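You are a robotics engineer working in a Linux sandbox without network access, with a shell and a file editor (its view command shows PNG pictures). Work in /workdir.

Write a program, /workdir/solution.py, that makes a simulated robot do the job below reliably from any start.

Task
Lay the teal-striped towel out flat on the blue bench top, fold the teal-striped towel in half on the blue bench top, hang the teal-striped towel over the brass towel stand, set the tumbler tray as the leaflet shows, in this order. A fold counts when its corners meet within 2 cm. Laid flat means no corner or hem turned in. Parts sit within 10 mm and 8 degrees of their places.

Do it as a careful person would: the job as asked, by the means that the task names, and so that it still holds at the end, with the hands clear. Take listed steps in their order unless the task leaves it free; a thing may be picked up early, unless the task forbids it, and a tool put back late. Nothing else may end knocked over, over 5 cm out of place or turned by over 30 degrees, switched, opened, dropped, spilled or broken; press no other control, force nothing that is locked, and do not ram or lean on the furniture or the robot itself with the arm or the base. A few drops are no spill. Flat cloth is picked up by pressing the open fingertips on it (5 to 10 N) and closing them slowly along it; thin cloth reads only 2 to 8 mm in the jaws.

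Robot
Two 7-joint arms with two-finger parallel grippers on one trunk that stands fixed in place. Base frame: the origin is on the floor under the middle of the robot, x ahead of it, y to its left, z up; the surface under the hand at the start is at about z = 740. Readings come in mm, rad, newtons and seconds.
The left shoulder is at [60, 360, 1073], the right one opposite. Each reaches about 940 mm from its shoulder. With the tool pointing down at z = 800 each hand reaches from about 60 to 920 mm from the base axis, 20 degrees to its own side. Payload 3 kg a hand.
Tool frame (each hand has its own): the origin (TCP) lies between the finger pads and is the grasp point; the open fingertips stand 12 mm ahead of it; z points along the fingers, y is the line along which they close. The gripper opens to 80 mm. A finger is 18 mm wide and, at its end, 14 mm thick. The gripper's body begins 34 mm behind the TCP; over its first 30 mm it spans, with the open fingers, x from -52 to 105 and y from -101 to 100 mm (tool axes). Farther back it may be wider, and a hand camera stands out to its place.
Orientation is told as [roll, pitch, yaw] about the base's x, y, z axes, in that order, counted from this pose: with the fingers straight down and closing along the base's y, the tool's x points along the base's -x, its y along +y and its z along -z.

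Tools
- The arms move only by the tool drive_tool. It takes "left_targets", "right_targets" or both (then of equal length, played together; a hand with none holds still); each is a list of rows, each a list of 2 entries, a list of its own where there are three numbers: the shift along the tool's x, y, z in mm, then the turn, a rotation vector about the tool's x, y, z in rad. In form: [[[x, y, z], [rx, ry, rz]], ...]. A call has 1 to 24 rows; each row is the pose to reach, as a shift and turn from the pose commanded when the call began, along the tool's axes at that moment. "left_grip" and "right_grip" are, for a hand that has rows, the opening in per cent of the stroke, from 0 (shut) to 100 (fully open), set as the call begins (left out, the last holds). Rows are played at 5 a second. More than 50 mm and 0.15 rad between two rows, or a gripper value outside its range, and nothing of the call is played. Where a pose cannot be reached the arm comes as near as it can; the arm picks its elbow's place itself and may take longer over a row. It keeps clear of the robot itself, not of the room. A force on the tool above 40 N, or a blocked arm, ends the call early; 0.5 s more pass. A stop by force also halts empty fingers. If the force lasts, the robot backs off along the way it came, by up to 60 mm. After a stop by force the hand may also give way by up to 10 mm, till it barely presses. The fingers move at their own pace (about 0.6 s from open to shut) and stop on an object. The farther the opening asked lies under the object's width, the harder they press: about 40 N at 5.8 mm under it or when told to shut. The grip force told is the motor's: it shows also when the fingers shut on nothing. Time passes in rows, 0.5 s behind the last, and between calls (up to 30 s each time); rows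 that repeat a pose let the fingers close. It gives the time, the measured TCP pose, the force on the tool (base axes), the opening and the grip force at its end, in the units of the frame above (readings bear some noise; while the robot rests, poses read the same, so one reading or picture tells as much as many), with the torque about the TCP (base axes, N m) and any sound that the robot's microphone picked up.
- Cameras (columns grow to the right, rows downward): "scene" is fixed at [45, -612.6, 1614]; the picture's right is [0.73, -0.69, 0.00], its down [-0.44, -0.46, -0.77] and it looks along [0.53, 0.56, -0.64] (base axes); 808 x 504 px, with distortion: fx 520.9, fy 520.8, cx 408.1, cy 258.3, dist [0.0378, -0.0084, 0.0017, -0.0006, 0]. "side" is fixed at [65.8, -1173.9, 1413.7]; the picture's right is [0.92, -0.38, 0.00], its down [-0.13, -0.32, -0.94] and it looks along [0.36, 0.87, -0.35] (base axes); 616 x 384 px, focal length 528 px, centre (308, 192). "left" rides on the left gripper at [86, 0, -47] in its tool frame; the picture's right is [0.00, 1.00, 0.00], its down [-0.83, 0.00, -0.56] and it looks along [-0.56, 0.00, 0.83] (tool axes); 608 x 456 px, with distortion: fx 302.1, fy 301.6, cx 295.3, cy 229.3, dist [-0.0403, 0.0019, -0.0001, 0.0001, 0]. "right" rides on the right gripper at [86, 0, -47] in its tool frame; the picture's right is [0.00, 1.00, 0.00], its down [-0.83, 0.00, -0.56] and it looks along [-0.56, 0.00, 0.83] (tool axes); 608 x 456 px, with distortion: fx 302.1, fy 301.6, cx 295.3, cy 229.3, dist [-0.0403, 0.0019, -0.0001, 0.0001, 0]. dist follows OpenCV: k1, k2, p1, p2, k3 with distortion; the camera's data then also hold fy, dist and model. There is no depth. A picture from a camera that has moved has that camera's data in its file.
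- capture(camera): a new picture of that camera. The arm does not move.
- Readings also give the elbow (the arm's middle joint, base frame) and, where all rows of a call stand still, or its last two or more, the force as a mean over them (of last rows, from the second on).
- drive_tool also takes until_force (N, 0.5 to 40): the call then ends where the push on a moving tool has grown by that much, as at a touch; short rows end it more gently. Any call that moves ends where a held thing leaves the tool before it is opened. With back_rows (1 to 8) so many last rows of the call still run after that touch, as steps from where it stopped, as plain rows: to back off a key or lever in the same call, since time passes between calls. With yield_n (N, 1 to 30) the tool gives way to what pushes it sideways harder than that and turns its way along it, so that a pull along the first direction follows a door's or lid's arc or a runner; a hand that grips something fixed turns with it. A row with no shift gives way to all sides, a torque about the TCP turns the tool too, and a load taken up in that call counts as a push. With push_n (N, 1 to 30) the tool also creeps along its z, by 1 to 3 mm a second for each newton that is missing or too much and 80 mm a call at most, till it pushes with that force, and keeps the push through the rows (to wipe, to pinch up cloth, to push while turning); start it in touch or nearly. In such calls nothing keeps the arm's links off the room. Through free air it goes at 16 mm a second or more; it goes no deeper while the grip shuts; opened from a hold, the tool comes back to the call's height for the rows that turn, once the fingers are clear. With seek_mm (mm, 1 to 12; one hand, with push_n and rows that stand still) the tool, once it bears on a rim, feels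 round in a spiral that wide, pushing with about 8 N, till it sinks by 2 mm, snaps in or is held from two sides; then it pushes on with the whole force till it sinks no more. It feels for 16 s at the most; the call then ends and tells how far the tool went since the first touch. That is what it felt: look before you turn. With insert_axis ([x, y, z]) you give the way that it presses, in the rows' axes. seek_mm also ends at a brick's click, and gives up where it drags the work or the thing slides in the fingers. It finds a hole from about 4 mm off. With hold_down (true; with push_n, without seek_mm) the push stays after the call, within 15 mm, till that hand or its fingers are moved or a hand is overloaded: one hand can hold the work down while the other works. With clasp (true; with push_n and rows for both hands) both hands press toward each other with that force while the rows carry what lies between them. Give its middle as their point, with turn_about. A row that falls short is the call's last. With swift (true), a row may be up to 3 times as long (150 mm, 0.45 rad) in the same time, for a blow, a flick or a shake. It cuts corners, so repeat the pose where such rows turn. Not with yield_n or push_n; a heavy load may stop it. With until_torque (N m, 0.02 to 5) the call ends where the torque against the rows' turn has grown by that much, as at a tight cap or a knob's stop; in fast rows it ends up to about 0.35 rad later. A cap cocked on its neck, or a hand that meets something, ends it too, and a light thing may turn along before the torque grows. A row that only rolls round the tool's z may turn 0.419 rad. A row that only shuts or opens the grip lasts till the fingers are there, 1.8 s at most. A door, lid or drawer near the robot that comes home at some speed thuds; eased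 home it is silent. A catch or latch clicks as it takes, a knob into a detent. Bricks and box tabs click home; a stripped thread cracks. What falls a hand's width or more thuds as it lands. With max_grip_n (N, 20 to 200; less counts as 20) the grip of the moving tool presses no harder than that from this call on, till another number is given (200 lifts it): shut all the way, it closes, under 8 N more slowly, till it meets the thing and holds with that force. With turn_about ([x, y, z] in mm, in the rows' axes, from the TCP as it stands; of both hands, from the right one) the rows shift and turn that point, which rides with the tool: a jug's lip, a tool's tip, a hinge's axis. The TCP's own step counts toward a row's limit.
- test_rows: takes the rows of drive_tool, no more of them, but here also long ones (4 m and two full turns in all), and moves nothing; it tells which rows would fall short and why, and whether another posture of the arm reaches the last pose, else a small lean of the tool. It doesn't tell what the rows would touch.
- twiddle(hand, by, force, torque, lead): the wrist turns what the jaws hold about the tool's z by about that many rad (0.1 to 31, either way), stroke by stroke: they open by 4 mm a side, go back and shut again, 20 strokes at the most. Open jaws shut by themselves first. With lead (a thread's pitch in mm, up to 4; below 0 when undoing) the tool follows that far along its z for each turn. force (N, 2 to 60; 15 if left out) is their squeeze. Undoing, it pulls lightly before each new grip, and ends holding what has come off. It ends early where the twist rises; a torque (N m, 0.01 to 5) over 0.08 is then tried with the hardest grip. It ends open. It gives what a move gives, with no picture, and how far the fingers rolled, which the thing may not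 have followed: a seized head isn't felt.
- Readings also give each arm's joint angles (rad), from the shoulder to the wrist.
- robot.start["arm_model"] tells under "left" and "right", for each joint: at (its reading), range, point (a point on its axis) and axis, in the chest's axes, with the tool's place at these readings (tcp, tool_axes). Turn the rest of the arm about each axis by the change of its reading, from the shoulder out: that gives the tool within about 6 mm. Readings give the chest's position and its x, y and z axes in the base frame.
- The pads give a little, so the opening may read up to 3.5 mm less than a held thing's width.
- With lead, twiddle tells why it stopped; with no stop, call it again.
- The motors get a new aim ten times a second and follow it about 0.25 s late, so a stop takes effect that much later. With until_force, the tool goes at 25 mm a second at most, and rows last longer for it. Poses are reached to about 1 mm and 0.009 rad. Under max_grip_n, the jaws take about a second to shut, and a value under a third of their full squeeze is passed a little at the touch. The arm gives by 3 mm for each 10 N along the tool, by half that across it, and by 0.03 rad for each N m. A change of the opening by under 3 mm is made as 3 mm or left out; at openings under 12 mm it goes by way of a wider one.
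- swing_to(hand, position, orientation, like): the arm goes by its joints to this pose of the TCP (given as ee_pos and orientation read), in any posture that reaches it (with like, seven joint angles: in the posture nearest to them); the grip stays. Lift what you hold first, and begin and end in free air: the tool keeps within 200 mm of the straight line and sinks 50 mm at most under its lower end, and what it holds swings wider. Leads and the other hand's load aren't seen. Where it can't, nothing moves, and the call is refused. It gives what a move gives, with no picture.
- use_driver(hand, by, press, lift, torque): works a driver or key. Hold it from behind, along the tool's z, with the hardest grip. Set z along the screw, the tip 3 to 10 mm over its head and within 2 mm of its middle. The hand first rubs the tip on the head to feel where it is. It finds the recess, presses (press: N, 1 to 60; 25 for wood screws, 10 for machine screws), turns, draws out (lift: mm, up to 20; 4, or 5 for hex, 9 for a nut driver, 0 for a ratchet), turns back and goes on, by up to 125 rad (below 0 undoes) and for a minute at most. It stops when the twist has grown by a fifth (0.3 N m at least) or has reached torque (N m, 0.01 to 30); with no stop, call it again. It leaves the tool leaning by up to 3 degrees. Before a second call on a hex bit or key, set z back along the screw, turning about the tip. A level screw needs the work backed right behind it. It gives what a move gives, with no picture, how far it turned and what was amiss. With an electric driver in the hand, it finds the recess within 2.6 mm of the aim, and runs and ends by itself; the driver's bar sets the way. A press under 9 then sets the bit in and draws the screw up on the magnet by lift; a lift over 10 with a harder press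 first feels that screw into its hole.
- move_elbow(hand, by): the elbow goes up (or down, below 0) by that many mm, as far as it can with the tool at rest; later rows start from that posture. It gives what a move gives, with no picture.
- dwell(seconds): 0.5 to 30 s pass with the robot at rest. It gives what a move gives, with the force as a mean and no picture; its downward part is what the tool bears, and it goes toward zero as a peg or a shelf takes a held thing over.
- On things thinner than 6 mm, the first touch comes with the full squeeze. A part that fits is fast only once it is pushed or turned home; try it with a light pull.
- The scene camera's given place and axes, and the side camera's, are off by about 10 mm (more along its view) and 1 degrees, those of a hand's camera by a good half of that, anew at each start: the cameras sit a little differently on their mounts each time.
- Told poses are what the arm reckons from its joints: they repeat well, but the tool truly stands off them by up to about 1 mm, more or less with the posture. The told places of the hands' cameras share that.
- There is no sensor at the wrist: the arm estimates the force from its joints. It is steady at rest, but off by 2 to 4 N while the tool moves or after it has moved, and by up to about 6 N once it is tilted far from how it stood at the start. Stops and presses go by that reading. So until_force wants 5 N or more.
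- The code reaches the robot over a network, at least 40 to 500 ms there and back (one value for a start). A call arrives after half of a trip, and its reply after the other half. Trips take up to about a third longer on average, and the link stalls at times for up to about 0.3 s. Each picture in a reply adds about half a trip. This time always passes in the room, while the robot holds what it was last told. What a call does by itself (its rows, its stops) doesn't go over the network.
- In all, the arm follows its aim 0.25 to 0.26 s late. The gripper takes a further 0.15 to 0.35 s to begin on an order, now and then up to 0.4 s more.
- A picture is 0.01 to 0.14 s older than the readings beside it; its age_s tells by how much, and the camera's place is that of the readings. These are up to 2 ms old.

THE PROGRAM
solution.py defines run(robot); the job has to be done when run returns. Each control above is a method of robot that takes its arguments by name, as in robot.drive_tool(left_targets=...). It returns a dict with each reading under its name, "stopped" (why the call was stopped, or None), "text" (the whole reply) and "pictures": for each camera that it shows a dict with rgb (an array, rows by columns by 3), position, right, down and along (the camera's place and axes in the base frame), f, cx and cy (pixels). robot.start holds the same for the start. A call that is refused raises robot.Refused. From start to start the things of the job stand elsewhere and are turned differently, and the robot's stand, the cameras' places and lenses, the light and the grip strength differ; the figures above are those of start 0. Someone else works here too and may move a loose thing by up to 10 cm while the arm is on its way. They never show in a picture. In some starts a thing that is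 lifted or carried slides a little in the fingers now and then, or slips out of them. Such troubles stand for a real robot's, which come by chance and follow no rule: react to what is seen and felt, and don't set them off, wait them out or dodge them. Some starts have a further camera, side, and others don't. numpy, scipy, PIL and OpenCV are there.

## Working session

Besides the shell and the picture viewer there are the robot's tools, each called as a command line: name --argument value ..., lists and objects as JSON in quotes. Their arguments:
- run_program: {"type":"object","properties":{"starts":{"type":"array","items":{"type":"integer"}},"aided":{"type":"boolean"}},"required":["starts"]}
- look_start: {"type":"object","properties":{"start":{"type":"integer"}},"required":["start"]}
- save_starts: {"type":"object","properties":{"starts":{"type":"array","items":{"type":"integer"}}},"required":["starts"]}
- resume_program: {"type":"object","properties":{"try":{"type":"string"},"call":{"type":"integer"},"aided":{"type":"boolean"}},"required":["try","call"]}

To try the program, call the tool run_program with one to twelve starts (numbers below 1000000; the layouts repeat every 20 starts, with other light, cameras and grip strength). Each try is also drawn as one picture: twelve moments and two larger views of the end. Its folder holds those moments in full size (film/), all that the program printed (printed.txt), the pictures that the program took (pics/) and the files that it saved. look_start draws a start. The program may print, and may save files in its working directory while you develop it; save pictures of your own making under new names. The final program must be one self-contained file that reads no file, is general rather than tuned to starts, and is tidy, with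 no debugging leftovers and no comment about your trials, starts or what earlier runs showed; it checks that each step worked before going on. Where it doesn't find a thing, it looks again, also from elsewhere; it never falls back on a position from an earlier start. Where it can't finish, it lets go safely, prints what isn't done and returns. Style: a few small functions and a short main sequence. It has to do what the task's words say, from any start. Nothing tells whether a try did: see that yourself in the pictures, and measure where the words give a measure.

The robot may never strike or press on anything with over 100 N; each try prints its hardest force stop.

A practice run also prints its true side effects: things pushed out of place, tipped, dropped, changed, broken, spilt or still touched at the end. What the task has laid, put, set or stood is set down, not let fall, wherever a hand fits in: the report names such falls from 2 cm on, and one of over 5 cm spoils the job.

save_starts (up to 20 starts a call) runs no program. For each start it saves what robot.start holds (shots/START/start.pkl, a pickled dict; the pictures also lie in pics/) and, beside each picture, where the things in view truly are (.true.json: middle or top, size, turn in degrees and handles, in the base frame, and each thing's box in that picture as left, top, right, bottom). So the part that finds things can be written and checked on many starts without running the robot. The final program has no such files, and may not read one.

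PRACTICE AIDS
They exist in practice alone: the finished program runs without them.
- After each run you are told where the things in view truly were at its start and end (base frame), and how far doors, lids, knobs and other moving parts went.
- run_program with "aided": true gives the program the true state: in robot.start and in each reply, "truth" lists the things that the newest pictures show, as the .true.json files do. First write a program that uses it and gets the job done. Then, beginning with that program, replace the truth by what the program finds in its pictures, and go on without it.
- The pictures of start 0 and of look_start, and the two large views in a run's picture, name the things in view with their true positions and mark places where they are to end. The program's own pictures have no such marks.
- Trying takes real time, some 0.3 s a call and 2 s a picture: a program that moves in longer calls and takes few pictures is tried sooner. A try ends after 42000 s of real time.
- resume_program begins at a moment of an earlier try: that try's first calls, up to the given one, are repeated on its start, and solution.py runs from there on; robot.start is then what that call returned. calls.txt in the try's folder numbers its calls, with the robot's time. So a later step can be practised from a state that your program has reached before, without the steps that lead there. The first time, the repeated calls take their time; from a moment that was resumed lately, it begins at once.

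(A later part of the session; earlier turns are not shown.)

```bash
cd /workdir && cat src/p4.py
```

```text
# ------------------------------------------------------------ handling cloth

# A place of the towel to pinch: how it looks, the hand's yaw against the place's, the fingers'
# opening before the pinch and how far the hand moves along the place's x while they shut.
Grasp = namedtuple("Grasp", "model place turn opening drag", defaults=(36, 0))
# One hand's way as it trails the towel toward its own side: y, height and the hand's pitch.
TRAIL = [(-130, 570, -45), (130, 320, -15), (160, 100, 0)]


def both(place, along, z, gap, left=(0, 0), right=(0, 0)):
    """Poses of both hands, `gap` apart across a place's x, cameras outward, with (roll, pitch)."""
    spots = put([[along, gap / 2, z], [along, -gap / 2, z]], place)
    return np.array([[*spots[0], *left, place[2] - 90], [*spots[1], *right, place[2] + 90]])


def split(waypoints, names=HANDS):
    return dict(zip(names, np.swapaxes(waypoints, 0, 1)))


def held(cell):
    """The place midway between the hands, and the gap between them."""
    left, right = cell.poses()[:, :2]
    return np.array([*(left + right) / 2, wrap(bearing(left - right) - 90)]), np.linalg.norm(left - right)


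def path_room(cell, waypoints, opening=20):
    paths = split(between(waypoints, 30))
    return min(cell.clearance(hand, paths[hand], opening, ["tray"]) for hand in HANDS)


def carry(cell, waypoints, step=30, **options):
    """Move both hands, which must still hold the towel afterwards."""
    touched = cell.move(split(waypoints), step=step, **options)
    if min(map(cell.width, HANDS)) < 1:
        raise Setback("the towel slipped out of the fingers")
    return touched


def approach(hand, place, turn=0, pitch=0):
    """The hand's way down to cloth that lies at a place, ending just over it."""
    height = CLOTH + 9 * abs(np.sin(np.radians(pitch)))
    tips = hand_pose(place, height, wrap(place[2] + turn, MID_YAW[hand]), pitch)
    return np.array([backed_off(tips, distance) for distance in (112, 50, 17)])


def press(cell, hand, shifts, opening, force=7, **options):
    """Keep the fingertips pressed straight down while they move by these shifts. One jolt, as
    they meet something hard, is let pass."""
    pose = cell.pose(hand)
    path = {hand: [shifted(pose, *shift) for shift in shifts]}
    options.update(push_n=force, insert_axis=(-axes_of(pose)[2]).tolist())
    with suppress(Setback):
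        return cell.move(path, opening, **options)
    cell.move(path, opening, **options)


def touch_down(cell, hand, way, opening):
    """Follow an approach, slowly at its end, until the fingertips press on what lies there."""
    cell.move({hand: way[1:2]})
    cell.move({hand: way[2:3]}, step=3, until_force=10)
    press(cell, hand, [(0, 0)], opening, hold=2)


def relocate(view, grasp, span):
    place, fit = locate([view], grasp.model, grasp.place, span, 24)
    if fit < 0.5:
        raise Setback("the towel is not where it was seen")
    return grasp._replace(place=place)


def inward(view, place):
    """The direction from a place at the towel's edge to its bulk."""
    circle = ring(40, CLOTH)
    return unit(bearing(shown([view], "cloth", circle + [*place[:2], 0]) @ circle))


def close_on(cell, hand, way, grasp):
    """Go down to the cloth and shut the fingers along it; tells whether they hold it."""
    touch_down(cell, hand, way, grasp.opening)
    press(cell, hand, [grasp.drag * unit(grasp.place[2])], 0, step=6, hold=3, max_grip_n=200)
    if cell.width(hand) > 1.5:
        cell.pinching.add(hand)
        return True
    DEBUG(cell, "missed", hand, cell.pose(hand), grasp.place)
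    cell.move({hand: [backed_off(cell.pose(hand), 40)]}, grasp.opening)
    return False


def pinch(cell, hand, grasp, pitches=(0, 10, 20, 30), twists=(0, 20, -20)):
    """Pinch the cloth after a close look at it. A leaning hand takes it farther from its edge;
    so does one that has missed, which also bears more on its outer finger."""
    misses = 0
    for _ in range(6):
        ways = [approach(hand, grasp.place, grasp.turn + twist, pitch) for twist in twists for pitch in pitches]
        way = cell.go(hand, ways, grasp.opening, "pinch the towel", ["tray"], 12)
        view = cell.look(hand)
        expected, grasp = grasp.place, relocate(view, grasp, 30)
        dx, dy, turn = grasp.place - expected
        if np.hypot(dx, dy) < 12 and abs(turn) < 15:
            bulk, (pitch, yaw) = inward(view, grasp.place), way[0, 4:]
            way = shifted(way, *((4 * misses + 7 * ramp(pitch, 10, 30)) * bulk))
            if close_on(cell, hand, way + [dx, dy, 0, 4 * misses * bulk @ unit(yaw + 90), 0, turn], grasp):
                return
            misses += 1
    raise Setback("the fingers did not catch the towel")


def slide(cell, hand, strokes, opening, force=7, step=12, turns=(0, -25, 25, -65, 65, -105, 105)):
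    """Press the fingertips on something flat and draw them along the first stroke that has room."""
    def way(stroke, turn, pitch):
        downs = [approach(hand, [*spot, MID_YAW[hand]], turn, pitch) for spot in stroke]
        return np.array([*downs[0], *(down[-1] for down in downs[1:]), downs[-1][0]])

    ways = [way(stroke, turn, pitch) for stroke in strokes for turn in turns for pitch in (0, 15, 30, 42)]
    way = cell.go(hand, ways, opening, "slide it", ["tray", "mat"], 10)
    touch_down(cell, hand, way, opening)
    press(cell, hand, (way[3:-1] - way[2])[:, :2], opening, force, step=step)
    cell.move({hand: way[-1:]})


def pinch_loose(cell, hand, grasp):
    """Pinch cloth that lies loosely, along either thread; if the hand has no room, draw the cloth clear."""
    for _ in range(3):
        with suppress(OutOfReach):
            return pinch(cell, hand, grasp, twists=(0, 90, -90, 20, -20, 70, -70))
        shift = 50 * unit(bearing(free_middle(cell) + [40, 0, 0] - grasp.place))
        spots = put([[along, 0, 0] for along in (0, 25, 50)], grasp.place)[:, :2]
        slide(cell, hand, [(spot, spot + shift) for spot in spots], 0)
        grasp = grasp._replace(place=grasp.place + [*shift, 0])
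    raise Setback("there is no room to pinch the towel")


def release(cell, outward, names=HANDS):
    """Let go of corners so that they fall outward, and rise."""
    away = shifted(cell.poses(names), *(22 * outward))
    cell.pinching -= set(names)
    with suppress(OutOfReach):
        cell.move(split([away], names), 44, step=5)
        cell.move(split([shifted(away, dz=35)], names))


def trail(cell, hand):
    """Let the towel hang from one hand and lay it across the bench, its lowest corner first."""
    side, cell.towel = SIDE[hand], free_middle(cell)
    cell.park(OTHER[hand])
    way = [hand_pose(cell.towel[:2] + [0, side * y], BENCH + z, -90 * side, pitch) for y, z, pitch in TRAIL]
    if cell.pose(hand)[2] < BENCH + 90:
        cell.move({hand: [backed_off(cell.pose(hand), 90)]})
    cell.move({hand: cell.route(hand, way) or way[:1]}, step=30, hold=4)
    cell.move({hand: way[1:]}, step=20)


def put_down(cell, names):
    """Lower the cloth in these hands to the bench and let go of it."""
    poses = cell.poses(names)
    poses[:, 2] = CLOTH + 28
    cell.move(split([poses], names), step=5, until_force=8)
    release(cell, -unit(0), names)


def lay_down(cell):
    """After a setback: lay what the hands still hold of the towel on the free part of the bench."""
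    names = [hand for hand in HANDS if hand in cell.pinching and cell.width(hand) > 1]
    if not names:
        return
    heights = cell.poses(names)[:, 2] - BENCH
    if heights.max() > 120 and len(names) == 1:
        trail(cell, names[0])
    elif heights.max() > 120:
        cell.towel, gap = free_middle(cell), min(held(cell)[1], 300)
        cell.move(split([shifted(cell.poses(), dz=max(400 - heights.min(), 0)),
                         both(cell.towel, 120, BENCH + 400, gap), both(cell.towel, -30, BENCH + 100, gap)]), step=25)
    put_down(cell, names)


# ------------------------------------------------------------ laying it flat

# The towel's own frame has x across it and y along it. Its corners by their signs:
CORNERS = NEAR_LEFT, NEAR_RIGHT, FAR_LEFT, FAR_RIGHT = (-1, 1), (-1, -1), (1, 1), (1, -1)
HALF_TOWEL = np.array([TOWEL_WIDTH, TOWEL_LENGTH]) / 2
BLUNT = 12                                 # a corner that lacks more of its tip is turned in
# The hands' way as they lay the towel down toward the robot: x in its frame, z and their lean back.
LAY = [(185, 1030, 20), (145, 1002, 20), (20, 885, 10), (-75, 800, 0), (-103, 772, 0)]
# The opened fingers' shifts after that, which brush the edge flat: in x, inward and in z.
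SWEEP = [(-25, 4, -8), (-52, 7, -10), (-28, 7, 35)]


def side_of(corner):
    return -corner[0] * corner[1]


def find_corner(view, make_model, corner, middle, span=240):
    """The best match for one corner of a towel that lies round a spot, if possible with its hem aside."""
    guess = np.array([*(middle[:2] + [0, 100 * corner[1]]), -90 * corner[1] - 12])
    for turn in (32, 80):
        match = locate([view], make_model(side_of(corner)), guess, span, turn)
        if match.score > 0.6:
            break
    return match


def slack(spots):
    """For each corner and each other one, the shift away from it that a flat towel calls for."""
    flat = np.array(CORNERS) * (HALF_TOWEL - INSET)
    spans = spots[:, None] - spots
    lengths = np.linalg.norm(spans, axis=2)
    short = np.maximum(np.linalg.norm(flat[:, None] - flat, axis=2) - lengths, 0)
    return spans * (short / np.maximum(lengths, 1))[..., None]


def bluntness(view, place, side):
    """How much is missing from the tip of a corner that ought to be square."""
    ticks = np.arange(-18, 60, 1.5)
    points = put(patch(side, ticks, ticks), place)
    mask = (shown([view], "cloth", points) > 0.5).reshape(len(ticks), -1)
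    parts = cv2.connectedComponents(cv2.morphologyEx(mask.astype(np.uint8), cv2.MORPH_CLOSE, None))[1].ravel()
    cloth = points[parts == np.bincount(parts, mask.ravel()).argmax(), :2]
    u, v = (cloth @ -unit(place[2] + turn + np.arange(-20, 21, 4)) for turn in (0, 90 * side))
    return (u.max(0) + v.max(0) - (u + v).max(0)).min()


def bench_room(cell, places, without=()):
    """How far the flat towel, at each place, keeps from the things on the bench and from its edge."""
    points = cell.obstacles(without)
    offsets = points[None, points[:, 2] < BENCH + 45, :2] - places[:, None, :2]
    local = np.stack([(offsets * unit(places[:, 2] + turn).T[:, None]).sum(-1) for turn in (0, 90)], -1)
    to_edge = put(outline(*HALF_TOWEL, 0, 2), places)[..., 0].min(1) - cell.front
    return np.minimum(box_distance(local, -HALF_TOWEL, HALF_TOWEL).min(1), to_edge)


def lay_path(cell, place, gap=434):
    """The left hand leans away from the rail, the right one from its own shoulder, as far as needed."""
    left, right = both(place, LAY[-1][0], 0, gap)[:, :2]
    left_pitch = np.interp(cell.places["stand"][1] - left[1], [75, 92, 112, 132], [45, 35, 20, 0])
    right_pitch = np.interp(np.linalg.norm(right - SHOULDER["right"][:2]), [250, 320], [30, 0])
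    return [both(place, along, z, gap, (lean, left_pitch), (-lean, right_pitch)) for along, z, lean in LAY]


def sweep_path(poses):
    left, right = poses
    return [np.array([shifted(left, dx, -dy, dz), shifted(right, dx, dy, dz)]) for dx, dy, dz in SWEEP]


def plan_flat(cell, lift):
    """The place to lay the towel, between the stand and the other things. After a lift by its
    diagonal, the end next to the stand must leave room for a hand."""
    def path(place):
        poses = lay_path(cell, place)
        return poses + (sweep_path(poses[-1]) if lift == "edge" else [shifted(poses[-1], -22, 0, dz) for dz in (0, 35)])
    beside = cell.places["stand"][1] - TOWEL_LENGTH / 2
    places = lattice(cell.front + np.arange(170, 275, 10), beside - np.arange(50, 150, 5), [0])
    cramp = np.linalg.norm(places[:, :2] - [130, 220] - SHOULDER["right"][:2], axis=1)
    merit = (0.5 * np.minimum(bench_room(cell, places), 25) + np.minimum(bench_room(cell, places, ["tray"]), 15)
             + 0.2 * np.minimum(cramp, 290) - 0.05 * places[:, 0] - 0.05 * abs(places[:, 1] - beside + 90)
             - (lift == "diagonal") * 5 * np.maximum(places[:, 1] - beside + 85, 0))
    return choose(places[np.argsort(-merit)], lambda place: path_room(cell, path(place)),
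                  lambda place: cell.reaches(split(path(place))), "lay the towel out", enough=8)


def bare_right_corner(cell, spot):
    """The grasp at the towel's right corner, which is drawn out if pleats lie on it."""
    for tries_left in (2, 1, 0):
        view = peek(cell, "right", spot)
        place, fit = find_corner(view, tip_model, NEAR_RIGHT, spot[:2] + [0, 140], 160)
        if fit < 0.5:
            raise Setback("the towel's second corner does not show")
        tip = put(patch(-1, [18], [1]), place)[0, :2]
        spot = np.maximum(tip + 45 * unit(place[2] + 90), [cell.front + 12, -np.inf])
        if not tries_left or score([view], [stripe_cue(-1, (20, 28, 36, 44))], place) > 0.25:
            return Grasp(tip_model(-1), place, 0)
        slide(cell, "right", [(tip, spot)], 0, turns=place[2] - MID_YAW["right"] + np.array([-90, -65, 90, 0]))


def take_near_edge(cell, view, middle):
    """Pinch the left corner and draw it aside, out of the right hand's way; pinch the right corner."""
    left, right = (find_corner(view, tip_model, corner, middle) for corner in (NEAR_LEFT, NEAR_RIGHT))
    if left.score < 0.5:
        raise Setback("no corner of the towel shows")
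    pinch_loose(cell, "left", Grasp(tip_model(1), left.place, 0))
    y = cell.places["stand"][1] - 145
    apart = right.score > 0.6 and np.linalg.norm((right.place - left.place)[:2]) > 60
    other = right.place if apart else np.array([cell.front + 100, y - 300])
    x = max(left.place[0], 340, other[0] + np.sqrt(max(250 ** 2 - (y - other[1]) ** 2, 0)))
    cell.move({"left": [backed_off(cell.pose("left"), 40), hand_pose([x, y], BENCH + 90, -90)]}, step=25)
    pinch(cell, "right", bare_right_corner(cell, other))


def spread(cell, place):
    """Lift the towel by the two ends in the hands, stretch it and lay it down at a place."""
    clear = np.array([backed_off(pose, 60) for pose in cell.poses()])
    high = np.array([[np.clip(x, 380, 680), min(y, cell.places["stand"][1] - 150), max(z, BENCH + 280), *turn]
                     for x, y, z, *turn in clear])
    carry(cell, [clear, high, both(place, 100, BENCH + 380, np.clip(held(cell)[1], 250, 390))])
    taut = carry(cell, [both(place, 100, BENCH + 380, 442)], step=5, until_force=10)
    if held(cell)[1] < 400:
        raise Setback("the hands hold too short a piece of the towel")
    path = lay_path(cell, place, held(cell)[1] - 10 * taut - 4)
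    carry(cell, path[:1], hold=2)
    carry(cell, path[1:], step=20)


def sweep_off(cell):
    """Let go of an edge that was pinched from its far side, and would stay turned in."""
    poses = cell.poses()
    *brush, up = sweep_path(poses)
    cell.move(split([poses]), max(map(cell.width, HANDS)) + 12, hold=2)
    cell.pinching.clear()
    cell.move(split(brush), step=6)
    cell.move(split([up]), 44)


def end_grasp(place, turn=0):
    return Grasp(end_model(), place, turn, 44)


def take_any_end(cell, view):
    """Pinch whatever sticks out of the heap; tells with which hand."""
    for place, fit in search([view], end_model(), bench_spots(cell)[::3], range(0, 360, 20), 4):
        hand = "left" if place[1] > 60 else "right"
        if fit > 0.5:
            with suppress(Setback):
                cell.park(OTHER[hand])
                pinch(cell, hand, end_grasp(place, wrap(place[2], MID_YAW[hand], 180) - place[2]))
                return hand
    raise Setback("no end of the towel could be taken")


def take_lowest_corner(cell, hand):
    """Trail the towel from the other hand, and pinch the corner that hung lowest."""
    trail(cell, OTHER[hand])
    guess = np.array([*(cell.towel[:2] + [0, 110 * SIDE[hand]]), -90 * SIDE[hand]])
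    place, fit = locate([peek(cell, hand, guess)], end_model(), guess, 150, 60)
    if fit < 0.5:
        raise Setback("the towel's end does not show")
    pinch_loose(cell, hand, end_grasp(place))


def take_diagonal(cell, view):
    """Get two opposite corners of any heap into the hands. Spread by them, the towel bares a long edge."""
    hand = take_any_end(cell, view)
    take_lowest_corner(cell, OTHER[hand])
    put_down(cell, [hand])
    take_lowest_corner(cell, hand)


def stripe_shown(view, place, side):
    """How many pixels show of the broad stripe that begins near a corner."""
    parts = cv2.connectedComponents((view.maps["teal"] > 0.5).astype(np.uint8))[1]
    pixels = view.pixels(put(patch(side, range(56, 84, 3)), place))
    columns, rows = np.clip(pixels, 0, np.flip(parts.shape) - 1).astype(int).T
    return max((np.sum(parts == part) for part in set(parts[rows, columns]) - {0}), default=0)


def find_long_edge(cell, view):
    """The left and right grasp at a long edge with an open corner, if there is one. The more of
    a corner's broad stripe shows, the less lies on top of it."""
    edges = []
    for side, ahead in itertools.product((1, -1), (-90, 90)):
        for place, fit in search([view], corner_model(side, 2.2), bench_spots(cell), ahead + np.arange(-54, 55, 6), 2):
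            guess = put([[TOWEL_LENGTH - 2 * INSET - 10, 0, place[2] + 180]], place)[0]
            corner, end = (locate([view], model, guess, 120, 48) for model in (corner_model(-side, 2.2), end_model()))
            cloth = shown([view], "cloth", rod([*place[:2], CLOTH], [*end.place[:2], CLOTH], 30)).mean()
            DEBUG(cell, "edge", side, place, "%.2f %.2f %.2f %.2f" % (fit, corner.score, end.score, cloth), stripe_shown(view, place, side), stripe_shown(view, corner.place, -side))
            if min(fit, end.score, cloth) > 0.55:
                square = corner.score > 0.7
                second = Grasp(tip_model(-side), corner.place, 0) if square else end_grasp(end.place)
                stripes = (fit * stripe_shown(view, place, side)
                           + square * corner.score * stripe_shown(view, corner.place, -side))
                edges.append((stripes, [Grasp(tip_model(side), place, 0), second][::-np.sign(ahead)]))
    return max(edges, key=lambda edge: edge[0])[1] if edges else None


def untuck(cell, spots, index, size):
    """Stroke the towel inward beside a corner that is turned under, so that it rolls out, and back."""
    inward = unit(cell.towel[2] + bearing(-np.array(CORNERS[index])))
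    tip = spots[index ^ 1] + spots[index ^ 2] - spots[index ^ 3] - INSET * np.sqrt(2) * inward
    starts = [tip + (1.5 * size + extra) * inward for extra in (38, 60, 90)]
    slide(cell, HANDS[index % 2], [(start, start + (1.5 * size + 15) * inward, start) for start in starts], 0)


def smooth(cell, hand, spot, pull):
    """Draw a corner outward until the ridge behind it is gone, pressing as near it as there is room."""
    shift, along = pull * (1 + 6 / np.linalg.norm(pull)), unit(bearing(pull))
    shift[0] = max(shift[0], cell.front + 15 - spot[0])
    aside = unit(wrap(bearing(pull) + 90, bearing(cell.towel[:2] - spot), 180))
    starts = [spot + off * aside - back * along for off in (0, 25, 50, 80) for back in (0, 15, 30, 60)]
    slide(cell, hand, [(start, start + shift) for start in starts], 0)


def slide_clear(cell, place):
    """Draw the flat towel off what it lies on, as far as the stand allows; tells whether it did."""
    shifts = lattice(range(-20, 21, 5), range(0, 81, 5), [0])
    room = bench_room(cell, place + shifts)
    free = bench_room(cell, place + shifts, set(cell.bodies) - {"stand"}) > 6
    best = np.argmax(np.minimum(room, 6) - 0.05 * np.linalg.norm(shifts, axis=1) + 100 * free)
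    needed = bench_room(cell, place[None])[0] < min(-4, room[best] - 12)
    if needed:
        spots = put([[0, along, 0] for along in (215, 190, 160)], place)[:, :2]
        slide(cell, "left", [(spot, spot + shifts[best, :2]) for spot in spots], 70)
    return needed


def touch_up(cell, spots, blunt):
    """Tells whether an outspread towel lies quite flat and free; if not, mends its worst flaw."""
    cell.towel = np.array([*spots.mean(0), bearing(np.array(CORNERS)[:, 1] @ spots) - 90])
    short = np.linalg.norm(slack(spots), axis=2)
    pulls = slack(spots)[range(4), short.argmax(1)]
    overhang = cell.front + INSET - 2 - spots[:2, 0]
    if overhang.max() > 0:
        worst = overhang.argmax()
        return smooth(cell, HANDS[worst], spots[worst + 2], np.array([overhang[worst] + 12, 0]))
    worst = blunt.argmax()
    if blunt[worst] > BLUNT:
        return untuck(cell, spots, worst, max(blunt[worst], short[worst].max()))
    if short.max() < 10:
        return not slide_clear(cell, cell.towel)
    room = np.linalg.norm(cell.obstacles(["tray"])[:, None, :2] - spots - pulls, axis=2).min(0)
    merit = short.sum(1) + np.minimum(room, 50) - [0, 0, 5, 5] - 1000 * (short.max(1) < 10)
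    worst = merit.argmax()
    return smooth(cell, HANDS[worst % 2], spots[worst], pulls[worst])


def lay_anew(cell, view):
    """Lift the towel and lay it down: an untouched heap by its two near corners, any other by a
    long edge or, if none shows or that has not helped, by a diagonal."""
    untouched = not cell.lifts and cell.setbacks < 2
    edge = not untouched and cell.lifts[-2:] != ["edge", "edge"] and find_long_edge(cell, view)
    lift = "corners" if untouched else "edge" if edge else "diagonal"
    place, cell.touch_ups = plan_flat(cell, lift), 0
    if untouched:
        take_near_edge(cell, view, cell.towel)
    cell.lifts.append(lift)
    if lift == "diagonal":
        take_diagonal(cell, view)
    for hand, grasp in zip(HANDS, edge or ()):
        pinch_loose(cell, hand, grasp)
    cell.towel = place
    spread(cell, place)
    return sweep_off(cell) if edge else release(cell, -unit(0))


def flat_step(cell):
    """Tells whether the towel lies flat; if not, does the next thing toward that."""
    view = overview(cell, cell.towel)
    places, fits = map(np.array, zip(*(find_corner(view, corner_model, corner, cell.towel) for corner in CORNERS)))
    short = np.linalg.norm(slack(places[:, :2]), axis=2)
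    DEBUG(cell, 'flat', np.round(fits, 2).tolist(), short.max(1), places[:, :2].ravel())
    if fits.min() > 0.45 and short.max() < (90 if cell.touch_ups < 6 else 10):
        blunt = np.array([bluntness(view, place, side_of(corner)) for place, corner in zip(places, CORNERS)])
        DEBUG(cell, 'blunt', blunt)
        edge_turned_under = max(short[0, 2], short[1, 3]) > 30 + 2 * blunt.max()
        if not edge_turned_under:
            cell.touch_ups += 1
            with suppress(OutOfReach):
                return touch_up(cell, places[:, :2], blunt)
    return lay_anew(cell, view)
```

```bash
cd /workdir && cat src/p5.py src/p7.py src/dev.py src/t_job.py src/t.py
```

```text
# ---------------------------------------------------------------- folding it

HEM_GAP = TOWEL_WIDTH - 2 * INSET
# The hands' way as they lift the hem: the shares of their shift and turn, least x, z, the share of their lean.
TURN = [(0, 0.1, 400, 850, 0.7), (0.1, 0.3, 430, 910, 0), (0.6, 0.6, 430, 1170, 0), (1, 1, 430, 1235, 0)]
# The hands' way (x from the lower hem, z) as they lay the towel away from the robot and fold it back.
FOLD = [(-45, 1235), (-40, 1212), (50, 1186), (100, 1146), (280, 980)]
FOLD_BACK = [(215, 930), (115, 860)]
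FOLD_END = [(56, 800), (32, 774)]
OVERLAP = np.array([-4, 1, -1.4])          # the upper layer has the longer way round the rail
GIVE_WAY = np.array([6, 20, 45, -18, 0, 0])  # the left hand leans out of the right arm's way


def find_hem(cell):
    """The grasps at the two corners of the flat towel's right hem."""
    guess = put([[0, -160, 0]], cell.towel)[0]
    view = overview(cell, guess, 420)
    near, far = (find_corner(view, corner_model, corner, guess, 200) for corner in (NEAR_RIGHT, FAR_RIGHT))
    if min(near.score, far.score) < 0.45 or abs(np.linalg.norm(near.place[:2] - far.place[:2]) - HEM_GAP) > 30:
        raise Setback("the towel's hem was not found")
    yaw = bearing(far.place - near.place)
    cell.towel = np.array([*(near.place + far.place)[:2] / 2 + (HALF_TOWEL[1] - INSET) * unit(yaw + 90), yaw])
    return Grasp(corner_model(-1), near.place, -90, drag=16), Grasp(corner_model(1), far.place, 90)


def hem_shift(cell, near, far):
    """The least slide of the towel that gives both hands room at its hem; None if it needs none."""
    def room(shift):
        left = approach("left", near.place + shift, near.turn)
        right = approach("right", far.place + shift, far.turn, 10)
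        return min(cell.clearance("left", [*left, left[-1] + GIVE_WAY], near.opening, ["tray"]),
                   cell.clearance("right", right, far.opening, ["tray"]))
    back = np.linspace(0, np.clip(near.place[0] - cell.front - 15, 0, 120), 9)
    shifts = lattice(-back, range(0, 221, 20), [0])
    rooms = np.array([room(shift) for shift in shifts])
    best = np.argmax(np.minimum(rooms, 25) - 0.02 * np.linalg.norm(shifts, axis=1))
    return shifts[best, :2] if rooms[0] < min(12, rooms[best] - 5) else None


def turn_path(cell, place):
    """Lift the towel by its hem and turn it until the hem faces the robot."""
    start, end = held(cell)[0], np.array([*put([[FOLD[0][0], 0, 0]], place)[0, :2], place[2]])
    leans = cell.poses()[:, 3:5]
    waypoints = []
    for moved, turned, least_x, z, lean in TURN:
        middle = start + (end - start) * [moved, moved, turned]
        middle[0] = max(middle[0], least_x)
        waypoints.append(both(middle, 0, z, HEM_GAP - 12, *leans * lean))
    return waypoints + fold_path(place)[:1]


def fold_path(place, steps=FOLD):
    return [both(place, along, z, HEM_GAP - 5) for along, z in steps]


def plan_fold(cell):
    """The place for the middle of the lower hem, with room to pinch the crease later."""
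    def path(place):
        return fold_path(place, FOLD + FOLD_BACK + [(10, BENCH + 30), (220, BENCH + 20)])
    places = lattice(max(cell.front + 30, 280) + np.arange(0, 81, 20),
                     cell.places["stand"][1] - np.array([295, 275, 315, 335]), [0])
    return choose(places, lambda place: path_room(cell, path(place), 66),
                  lambda place: cell.reaches(split(turn_path(cell, place) + fold_path(place))), "fold the towel")


def hem_corners(views, hem, span):
    """The grasps at the left and right corner of a hem that faces the robot, each from its own view."""
    guesses = put([[INSET, HEM_GAP / 2, hem[2]], [INSET, -HEM_GAP / 2, hem[2]]], hem)
    return [relocate(view, Grasp(corner_model(side), guess, 90 * side), span)
            for view, side, guess in zip(views, (-1, 1), guesses)]


def spots_of(grasps):
    return np.array([grasp.place[:2] for grasp in grasps])


def hem_place(grasps):
    left, right = spots_of(grasps)
    yaw = bearing(left - right) - 90
    return np.array([*((left + right) / 2 - INSET * unit(yaw)), yaw])


def lay_lower_half(cell):
    """Lay the lower half of the held towel down, anew if its hem is not straight; gives its corners."""
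    for _ in range(3):
        hem = plan_fold(cell)
        carry(cell, turn_path(cell, hem), hold=4)
        carry(cell, fold_path(hem), step=42)
        cell.raise_elbow("left")
        carry(cell, fold_path(hem, FOLD_BACK), step=20)
        views = [cell.look(hand) for hand in HANDS]
        with suppress(Setback):
            lower = hem_corners(views, hem, 60)
            blunt = [bluntness(view, grasp.place, side) for view, grasp, side in zip(views, lower, (-1, 1))]
            gap = np.linalg.norm(np.subtract(*spots_of(lower)))
            DEBUG(cell, "lower", hem, hem_place(lower), np.array(blunt), gap.round())
            if max(blunt) < BLUNT and abs(gap - HEM_GAP) < 15:
                return lower
    raise Setback("a corner of the hem stays turned in")


def fold_over(cell):
    """Fold the held hem onto the other, whose corners are noted before they get covered."""
    cell.lower_corners = None
    lower = lay_lower_half(cell)
    cell.towel = hem_place(lower)
    carry(cell, fold_path(cell.towel + OVERLAP, FOLD_END), step=15)
    cell.lower_corners = spots_of(lower)
    release(cell, -unit(cell.towel[2]))


def upper_corners(cell):
    """A view of the folded towel, and the grasps at its two upper corners."""
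    view = overview(cell, put([[100, 0, 0]], cell.towel)[0], 380 + 40 * (cell.setbacks % 3))
    return view, hem_corners([view, view], cell.towel, 120)


def check_fold(cell):
    """Tells whether the corners of the fold meet; if not, folds it anew."""
    upper = upper_corners(cell)[1]
    DEBUG(cell, "fold error", (spots_of(upper) - cell.lower_corners).ravel(), cell.towel)
    if np.linalg.norm(spots_of(upper) - cell.lower_corners, axis=1).max() < 16:
        return True
    for hand, grasp in zip(HANDS, upper):
        pinch(cell, hand, grasp)
    return fold_over(cell)


def fold_step(cell):
    """Tells whether the towel lies folded hem to hem; if not, does the next thing toward that."""
    if cell.lower_corners is not None:
        return check_fold(cell)
    near, far = find_hem(cell)
    shift = hem_shift(cell, near, far)
    if shift is not None:
        spot = put([[0, -110, 0]], cell.towel)[0, :2]
        cell.towel = cell.towel + [*shift, 0]
        return slide(cell, "left", [(spot, spot + shift)], 70)
    pinch(cell, "left", near, (0, 10))
    cell.move({"left": [cell.pose("left") + GIVE_WAY]})
    cell.raise_elbow("left")
    pinch(cell, "right", far, (10, 0, 20))
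    return fold_over(cell)


# ---------------------------------------------------------------- hanging it

# The cloth's way over the rail: how far on its near side (-y), z, and the share of the left hand's lean.
DRAPE = [(140, 1180, 0), (-25, 1180, 0), (-16, 1018, 0.15), (20, 1006, 0.4), (48, 976, 0.75), (54, 938, 1)]
RIGHT_ROLL = 75


def drape_path(cell, gap, lean):
    """Poses in which the cloth leaves both hands' fingertips along one line. At a far stand
    the hands lean away from the robot, for reach."""
    stand = cell.places["stand"]
    far = ramp(stand[0], 560, 710)
    place = stand - [*(15 * far * unit(stand[2])), 90]
    waypoints = []
    for along, z, share in DRAPE:
        poses = both(place, along, z, gap, (-lean * share, far * (20 - 10 * share)), (RIGHT_ROLL, 0))
        poses[1, 5] -= 20 * far
        waypoints.append(np.array([backed_off(pose, 20) for pose in poses]))
    return waypoints


def hang_path(cell, lean):
    """Lift the towel by its crease, turn it along the rail, drape it and draw back."""
    start, gap = held(cell)
    drape = drape_path(cell, gap - 4, lean)
    lift = both(start, -30, 950, gap - 2)
    end = np.array([*drape[0][:, :2].mean(0), -90])
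    turn = [both(start + (end - start) * [1, moved, turned], -20, z, gap - 4, *drape[0][:, 3:5] * turned)
            for moved, turned, z in ((0.2, 0.3, 1100), (0.5, 0.65, 1170))]
    return [lift] + turn + drape + [np.array([backed_off(pose, 70) for pose in drape[-1]])]


def hangs(cell):
    """Whether the towel covers the rail and none of it lies on the bench beside the stand."""
    stand = cell.places["stand"]
    view = overview(cell, stand, 560)
    on, off = lattice(range(-100, 101, 20), [0], [RAIL + 10]), lattice(range(-120, 121, 20), (-130, -90, 90), [CLOTH])
    DEBUG(cell, "hangs %.2f" % score([view], [("cloth", on, off)], stand))
    return score([view], [("cloth", on, off)], stand) > 0.7


def hang_step(cell):
    """Take the folded towel by its crease, drape it over the rail and tell whether it hangs there."""
    view, upper = upper_corners(cell)
    cell.towel = hem = hem_place(upper)
    for hand, side in SIDE.items():
        place = put([[TOWEL_LENGTH / 2 - CREASE_INSET, side * HEM_GAP / 2, hem[2] + 180]], hem)[0]
        pinch(cell, hand, relocate(view, Grasp(crease_model(side), place, 90 * side, 66, 26), 40))
    paths = [hang_path(cell, lean) for lean in (32, 42, 24)]
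    path = choose(paths, lambda path: np.inf, lambda path: cell.reaches(split(path)), "hang the towel")
    carry(cell, path[:4], hold=3)
    carry(cell, path[4:5], step=20, hold=4)
    carry(cell, path[5:-1], step=20)
    cell.move(split(path[-2:-1]), 40, hold=4)
    cell.pinching.clear()
    cell.move(split(path[-1:]), step=15)
    return hangs(cell)


# -------------------------------------------------------------------- the job

def put_back(cell):
    """After a setback: set down what the right hand still holds, if possible where it stood,
    or note where it fell."""
    if cell.width("right") > 2:
        with suppress(Setback):
            return set_down(cell, [cell.taken_at], 72)
    pose = cell.pose("right")
    cell.note(cell.load, pose[[0, 1, 5]])
    cell.load = None
    if cell.width("right") > 2:
        cell.move({"right": [shifted(pose, dz=BENCH - pose[2])]}, step=5, until_force=6)


def let_go(cell):
    cell.state.update(cell.robot.dwell(seconds=2))  # fingers that have lost their hold shut meanwhile
    with suppress(Setback):
        put_back(cell) if cell.load else lay_down(cell)
    for hand in HANDS:
        if cell.pose(hand)[2] < HOVER - 40 or hand in cell.pinching:
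            with suppress(Setback):
                open_and_rise(cell, min(cell.width(hand) + 22, 80), hand)
    cell.pinching.clear()


def persist(cell, step, *args, tries=10, setbacks=5):
    """Repeat a step until it tells that its work is done."""
    reason, most = "it kept coming out wrong", cell.setbacks + setbacks
    for _ in range(tries):
        try:
            if step(cell, *args):
                return
        except Setback as setback:
            FAILED(cell, setback)
            reason, cell.setbacks = setback, cell.setbacks + 1
            let_go(cell)
            if cell.setbacks >= most:
                break
    raise Setback(reason)


def towel_steps(cell):
    """If a later step spoils the towel's shape, all three begin anew."""
    cell.lower_corners = None
    persist(cell, flat_step, tries=20)
    CHECKPOINT(cell, "flat")
    persist(cell, fold_step, setbacks=3)
    CHECKPOINT(cell, "fold")
    persist(cell, hang_step, tries=3)
    CHECKPOINT(cell, "hang")
    return True


def set_tray(cell):
    """A mat in each ring, the green glass on the left one and the brown glass on the right."""
    for side, filled in ((-1, []), (1, [-1])):
        cell.touch_ups = 0
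        persist(cell, mat_step, side, filled, tries=14, setbacks=7)
    cell.bodies["rack"] = put(rack_shape(()), cell.places["rack"])
    with suppress(Setback):                # the brown glass may have to make room first
        persist(cell, glass_step, "green", 1)
    persist(cell, glass_step, "brown", -1)
    persist(cell, glass_step, "green", 1)


def run(robot):
    cell = Cell(robot)
    to_do = ["lay the towel flat, fold it and hang it", "set the tumbler tray"]
    try:
        persist(cell, survey)
        CHECKPOINT(cell, "survey")
        persist(cell, towel_steps, tries=5, setbacks=40)
        to_do.pop(0)
        cell.park("left")
        set_tray(cell)
        to_do.pop(0)
        if not hangs(cell):
            to_do.append("hang the towel")
            raise Setback("it has slid off the rail")
        print("The job is done.")
    except Setback as reason:
        let_go(cell)
        print("Not done: %s (%s)." % ("; ".join(to_do), reason))


# ---- dev
import time, pickle, traceback
np.set_printoptions(precision=0, suppress=True, linewidth=200)
LOG = open('log.txt', 'w')
def say(cell, *a):
    print('[%5.1f]' % cell.state['time_s'], *a, file=LOG, flush=True)
def tell(cell, *a):
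    say(cell, *a); print('[%5.1f]' % cell.state['time_s'], *a)
DEBUG = say
def truth(cell, rep):
    for t in rep.get('truth') or []:
        if 'own_corners' in t: say(cell, 'TRUTH', t['own_corners'], t['lies_open'], t['top_z'])
def snap(cell, *cams):
    for c in cams:
        if c == 'side' and 'side' not in cell.cams: c = 'scene'
        truth(cell, cell.robot.capture(camera=c))
def traced(name, before=(), after=(), show=True):
    f = globals()[name]
    def g(cell, *a, **k):
        snap(cell, *before); t = time.process_time()
        r = f(cell, *a, **k)
        if show: say(cell, name, *[x for x in a if isinstance(x, str)], '' if r is None or isinstance(r, (View, dict)) else r, 'L', cell.pose('left'), cell.width('left'), 'R', cell.pose('right'), cell.width('right'), 'cpu %.1f' % (time.process_time() - t))
        snap(cell, *[a[0] if c == 'hand' else c for c in after])
        return r
    globals()[name] = g
_locate = locate
def locate(views, model, guess, span, turn=0):
    m = _locate(views, model, guess, span, turn); print('    locate', model.material, np.array(guess), span, '->', np.array2string(m.place, precision=1), '%.2f' % m.score, file=LOG, flush=True); return m
def dump(cell, tag, **extra):
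    pickle.dump(dict(mounts=cell.mounts, tints=cell.tints, places=cell.places, bodies=cell.bodies, front=cell.front, towel=cell.towel, shapes=cell.shapes, **extra), open(tag + '.pkl', 'wb'))
    say(cell, 'CHECKPOINT', tag)
class Spy:
    def __init__(self, robot): self._r = robot; self.start = robot.start; self.Refused = robot.Refused
    def __getattr__(self, n):
        f = getattr(self._r, n)
        def g(**k):
            r = f(**k)
            if n == 'test_rows' and 'short' in r['text']: print('    no reach:', r['text'][:260].replace('\n', ' '), file=LOG, flush=True)
            if n == 'drive_tool' and (r['stopped'] or 'sound' in r['text'].lower() or 'heard' in r['text'].lower()): print('    [%.1f] stop/sound:' % r['time_s'], r['stopped'], [l for l in r['text'].split('\n') if 'sound' in l.lower() or 'heard' in l.lower()], file=LOG, flush=True)
            if n in ('drive_tool', 'move_elbow', 'swing_to'):
                for h in HANDS:
                    e, t = np.array(r[h + '_elbow']) - SHOULDER[h], np.array(r[h + '_ee_pos']) - SHOULDER[h]
                    off = e[:2] @ unit(bearing(t) + 90)
                    if POSTURE[0] or abs(off) > 130 and (h + '_targets' in k or k.get('hand') == h): print('    [%.1f] posture' % r['time_s'], n[:4], h, np.array(r[h + '_ee_pos']), np.degrees(r[h + '_orientation']), 'off %.0f' % off, np.round(r[h + '_joint angles'], 1).tolist(), file=LOG, flush=True)
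            if r.get('time_s', 0) > LIMIT[0]: raise RuntimeError('dev time limit')
            return r
        return g
POSTURE, LIMIT = [0], [1300]
def make_cell(robot):
    cell = Cell(Spy(robot)); cell.cams = list(robot.start.get('pictures', {}))
    return cell
def failed(cell, e):
    tb = [f.name for f in traceback.extract_tb(e.__traceback__) if f.name != 'g']
    tell(cell, 'SETBACK', str(e)[:120], '>'.join(tb[1:])); say(cell, traceback.format_exc()); snap(cell, 'side', 'left', 'right')
_search = search
def search(views, model, spots, yaws=(0,), count=1):
    m = _search(views, model, spots, yaws, count)
    if len(yaws) == 24: print('    search', model.material, '->', np.array2string(m[0].place, precision=1), '%.2f' % m[0].score, file=LOG, flush=True)
    return m
def restore(robot, f):
    cell = make_cell(robot); d = pickle.load(open(f, 'rb')) if isinstance(f, str) else f
    for k in 'mounts tints places bodies front shapes towel'.split():
        if k in d: setattr(cell, k, d[k])
    cell.shapes.setdefault('mat', ring(MAT_RADIUS, BENCH + 6)); cell.cams = ['side']
    return cell, d
FAILED = failed
def CHECKPOINT(cell, tag):
    dump(cell, tag); snap(cell, 'side')
_init = Cell.__init__
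def _spy_init(self, robot):
    _init(self, robot if isinstance(robot, Spy) else Spy(robot)); self.cams = list(robot.start.get('pictures', {}))
Cell.__init__ = _spy_init
_run = run
def run(robot):
    try: _run(robot)
    except Exception as e:
        print(traceback.format_exc(), file=LOG, flush=True); print('CRASH', repr(e)[:150], [(f.name, f.lineno) for f in traceback.extract_tb(e.__traceback__)][-4:])
for n in 'plan_flat pinch slide trail spread put_down lay_down untuck smooth take_any_end take_near_edge hem_shift plan_fold pick_up set_down lay_mat stand_up'.split(): traced(n)
_set_tray = set_tray
def set_tray(cell):
    tell(cell, 'towel done', cell.lifts, cell.setbacks); _set_tray(cell); tell(cell, 'tray done', cell.setbacks)
def run(robot):
    cell, d = restore(robot, '/workdir/runs/081_start701/survey.pkl'); cell.state = dict(robot.start)
    def f(tag): np.set_printoptions(precision=1); tell(cell, tag, cell.pose('right'), np.array(cell.state['right_contact_force']), cell.width('right'))
    cell.state.update(robot.dwell(seconds=0.5)); f('hover'); print(cell.state['right_joint angles'])
    way = approach('right', [420, -89, 91])
    cell.move({'right': way[1:2]}); f('38 up')
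    cell.move({'right': way[2:3]}, step=3, until_force=10); f('5 up'); print(cell.state['text'])
    press(cell, 'right', [(0, 0)], 36, hold=2); f('pressed'); print(cell.state['text'])
    press(cell, 'right', [(0, 0)], 36, hold=2); f('pressed again')
    press(cell, 'right', [(0, 0)], 36, 10, hold=2); f('pressed 10')
    press(cell, 'right', [(0, 0)], 36, 14, hold=2); f('pressed 14')
    press(cell, 'right', [(0, 0)], 36, 7, hold=2); f('pressed 7')
    press(cell, 'right', [(0, 0)], 0, 7, hold=3); f('shut 7')
    snap(cell, 'right')
    cell.move({'right': way[1:2]}); f('38 up')
```

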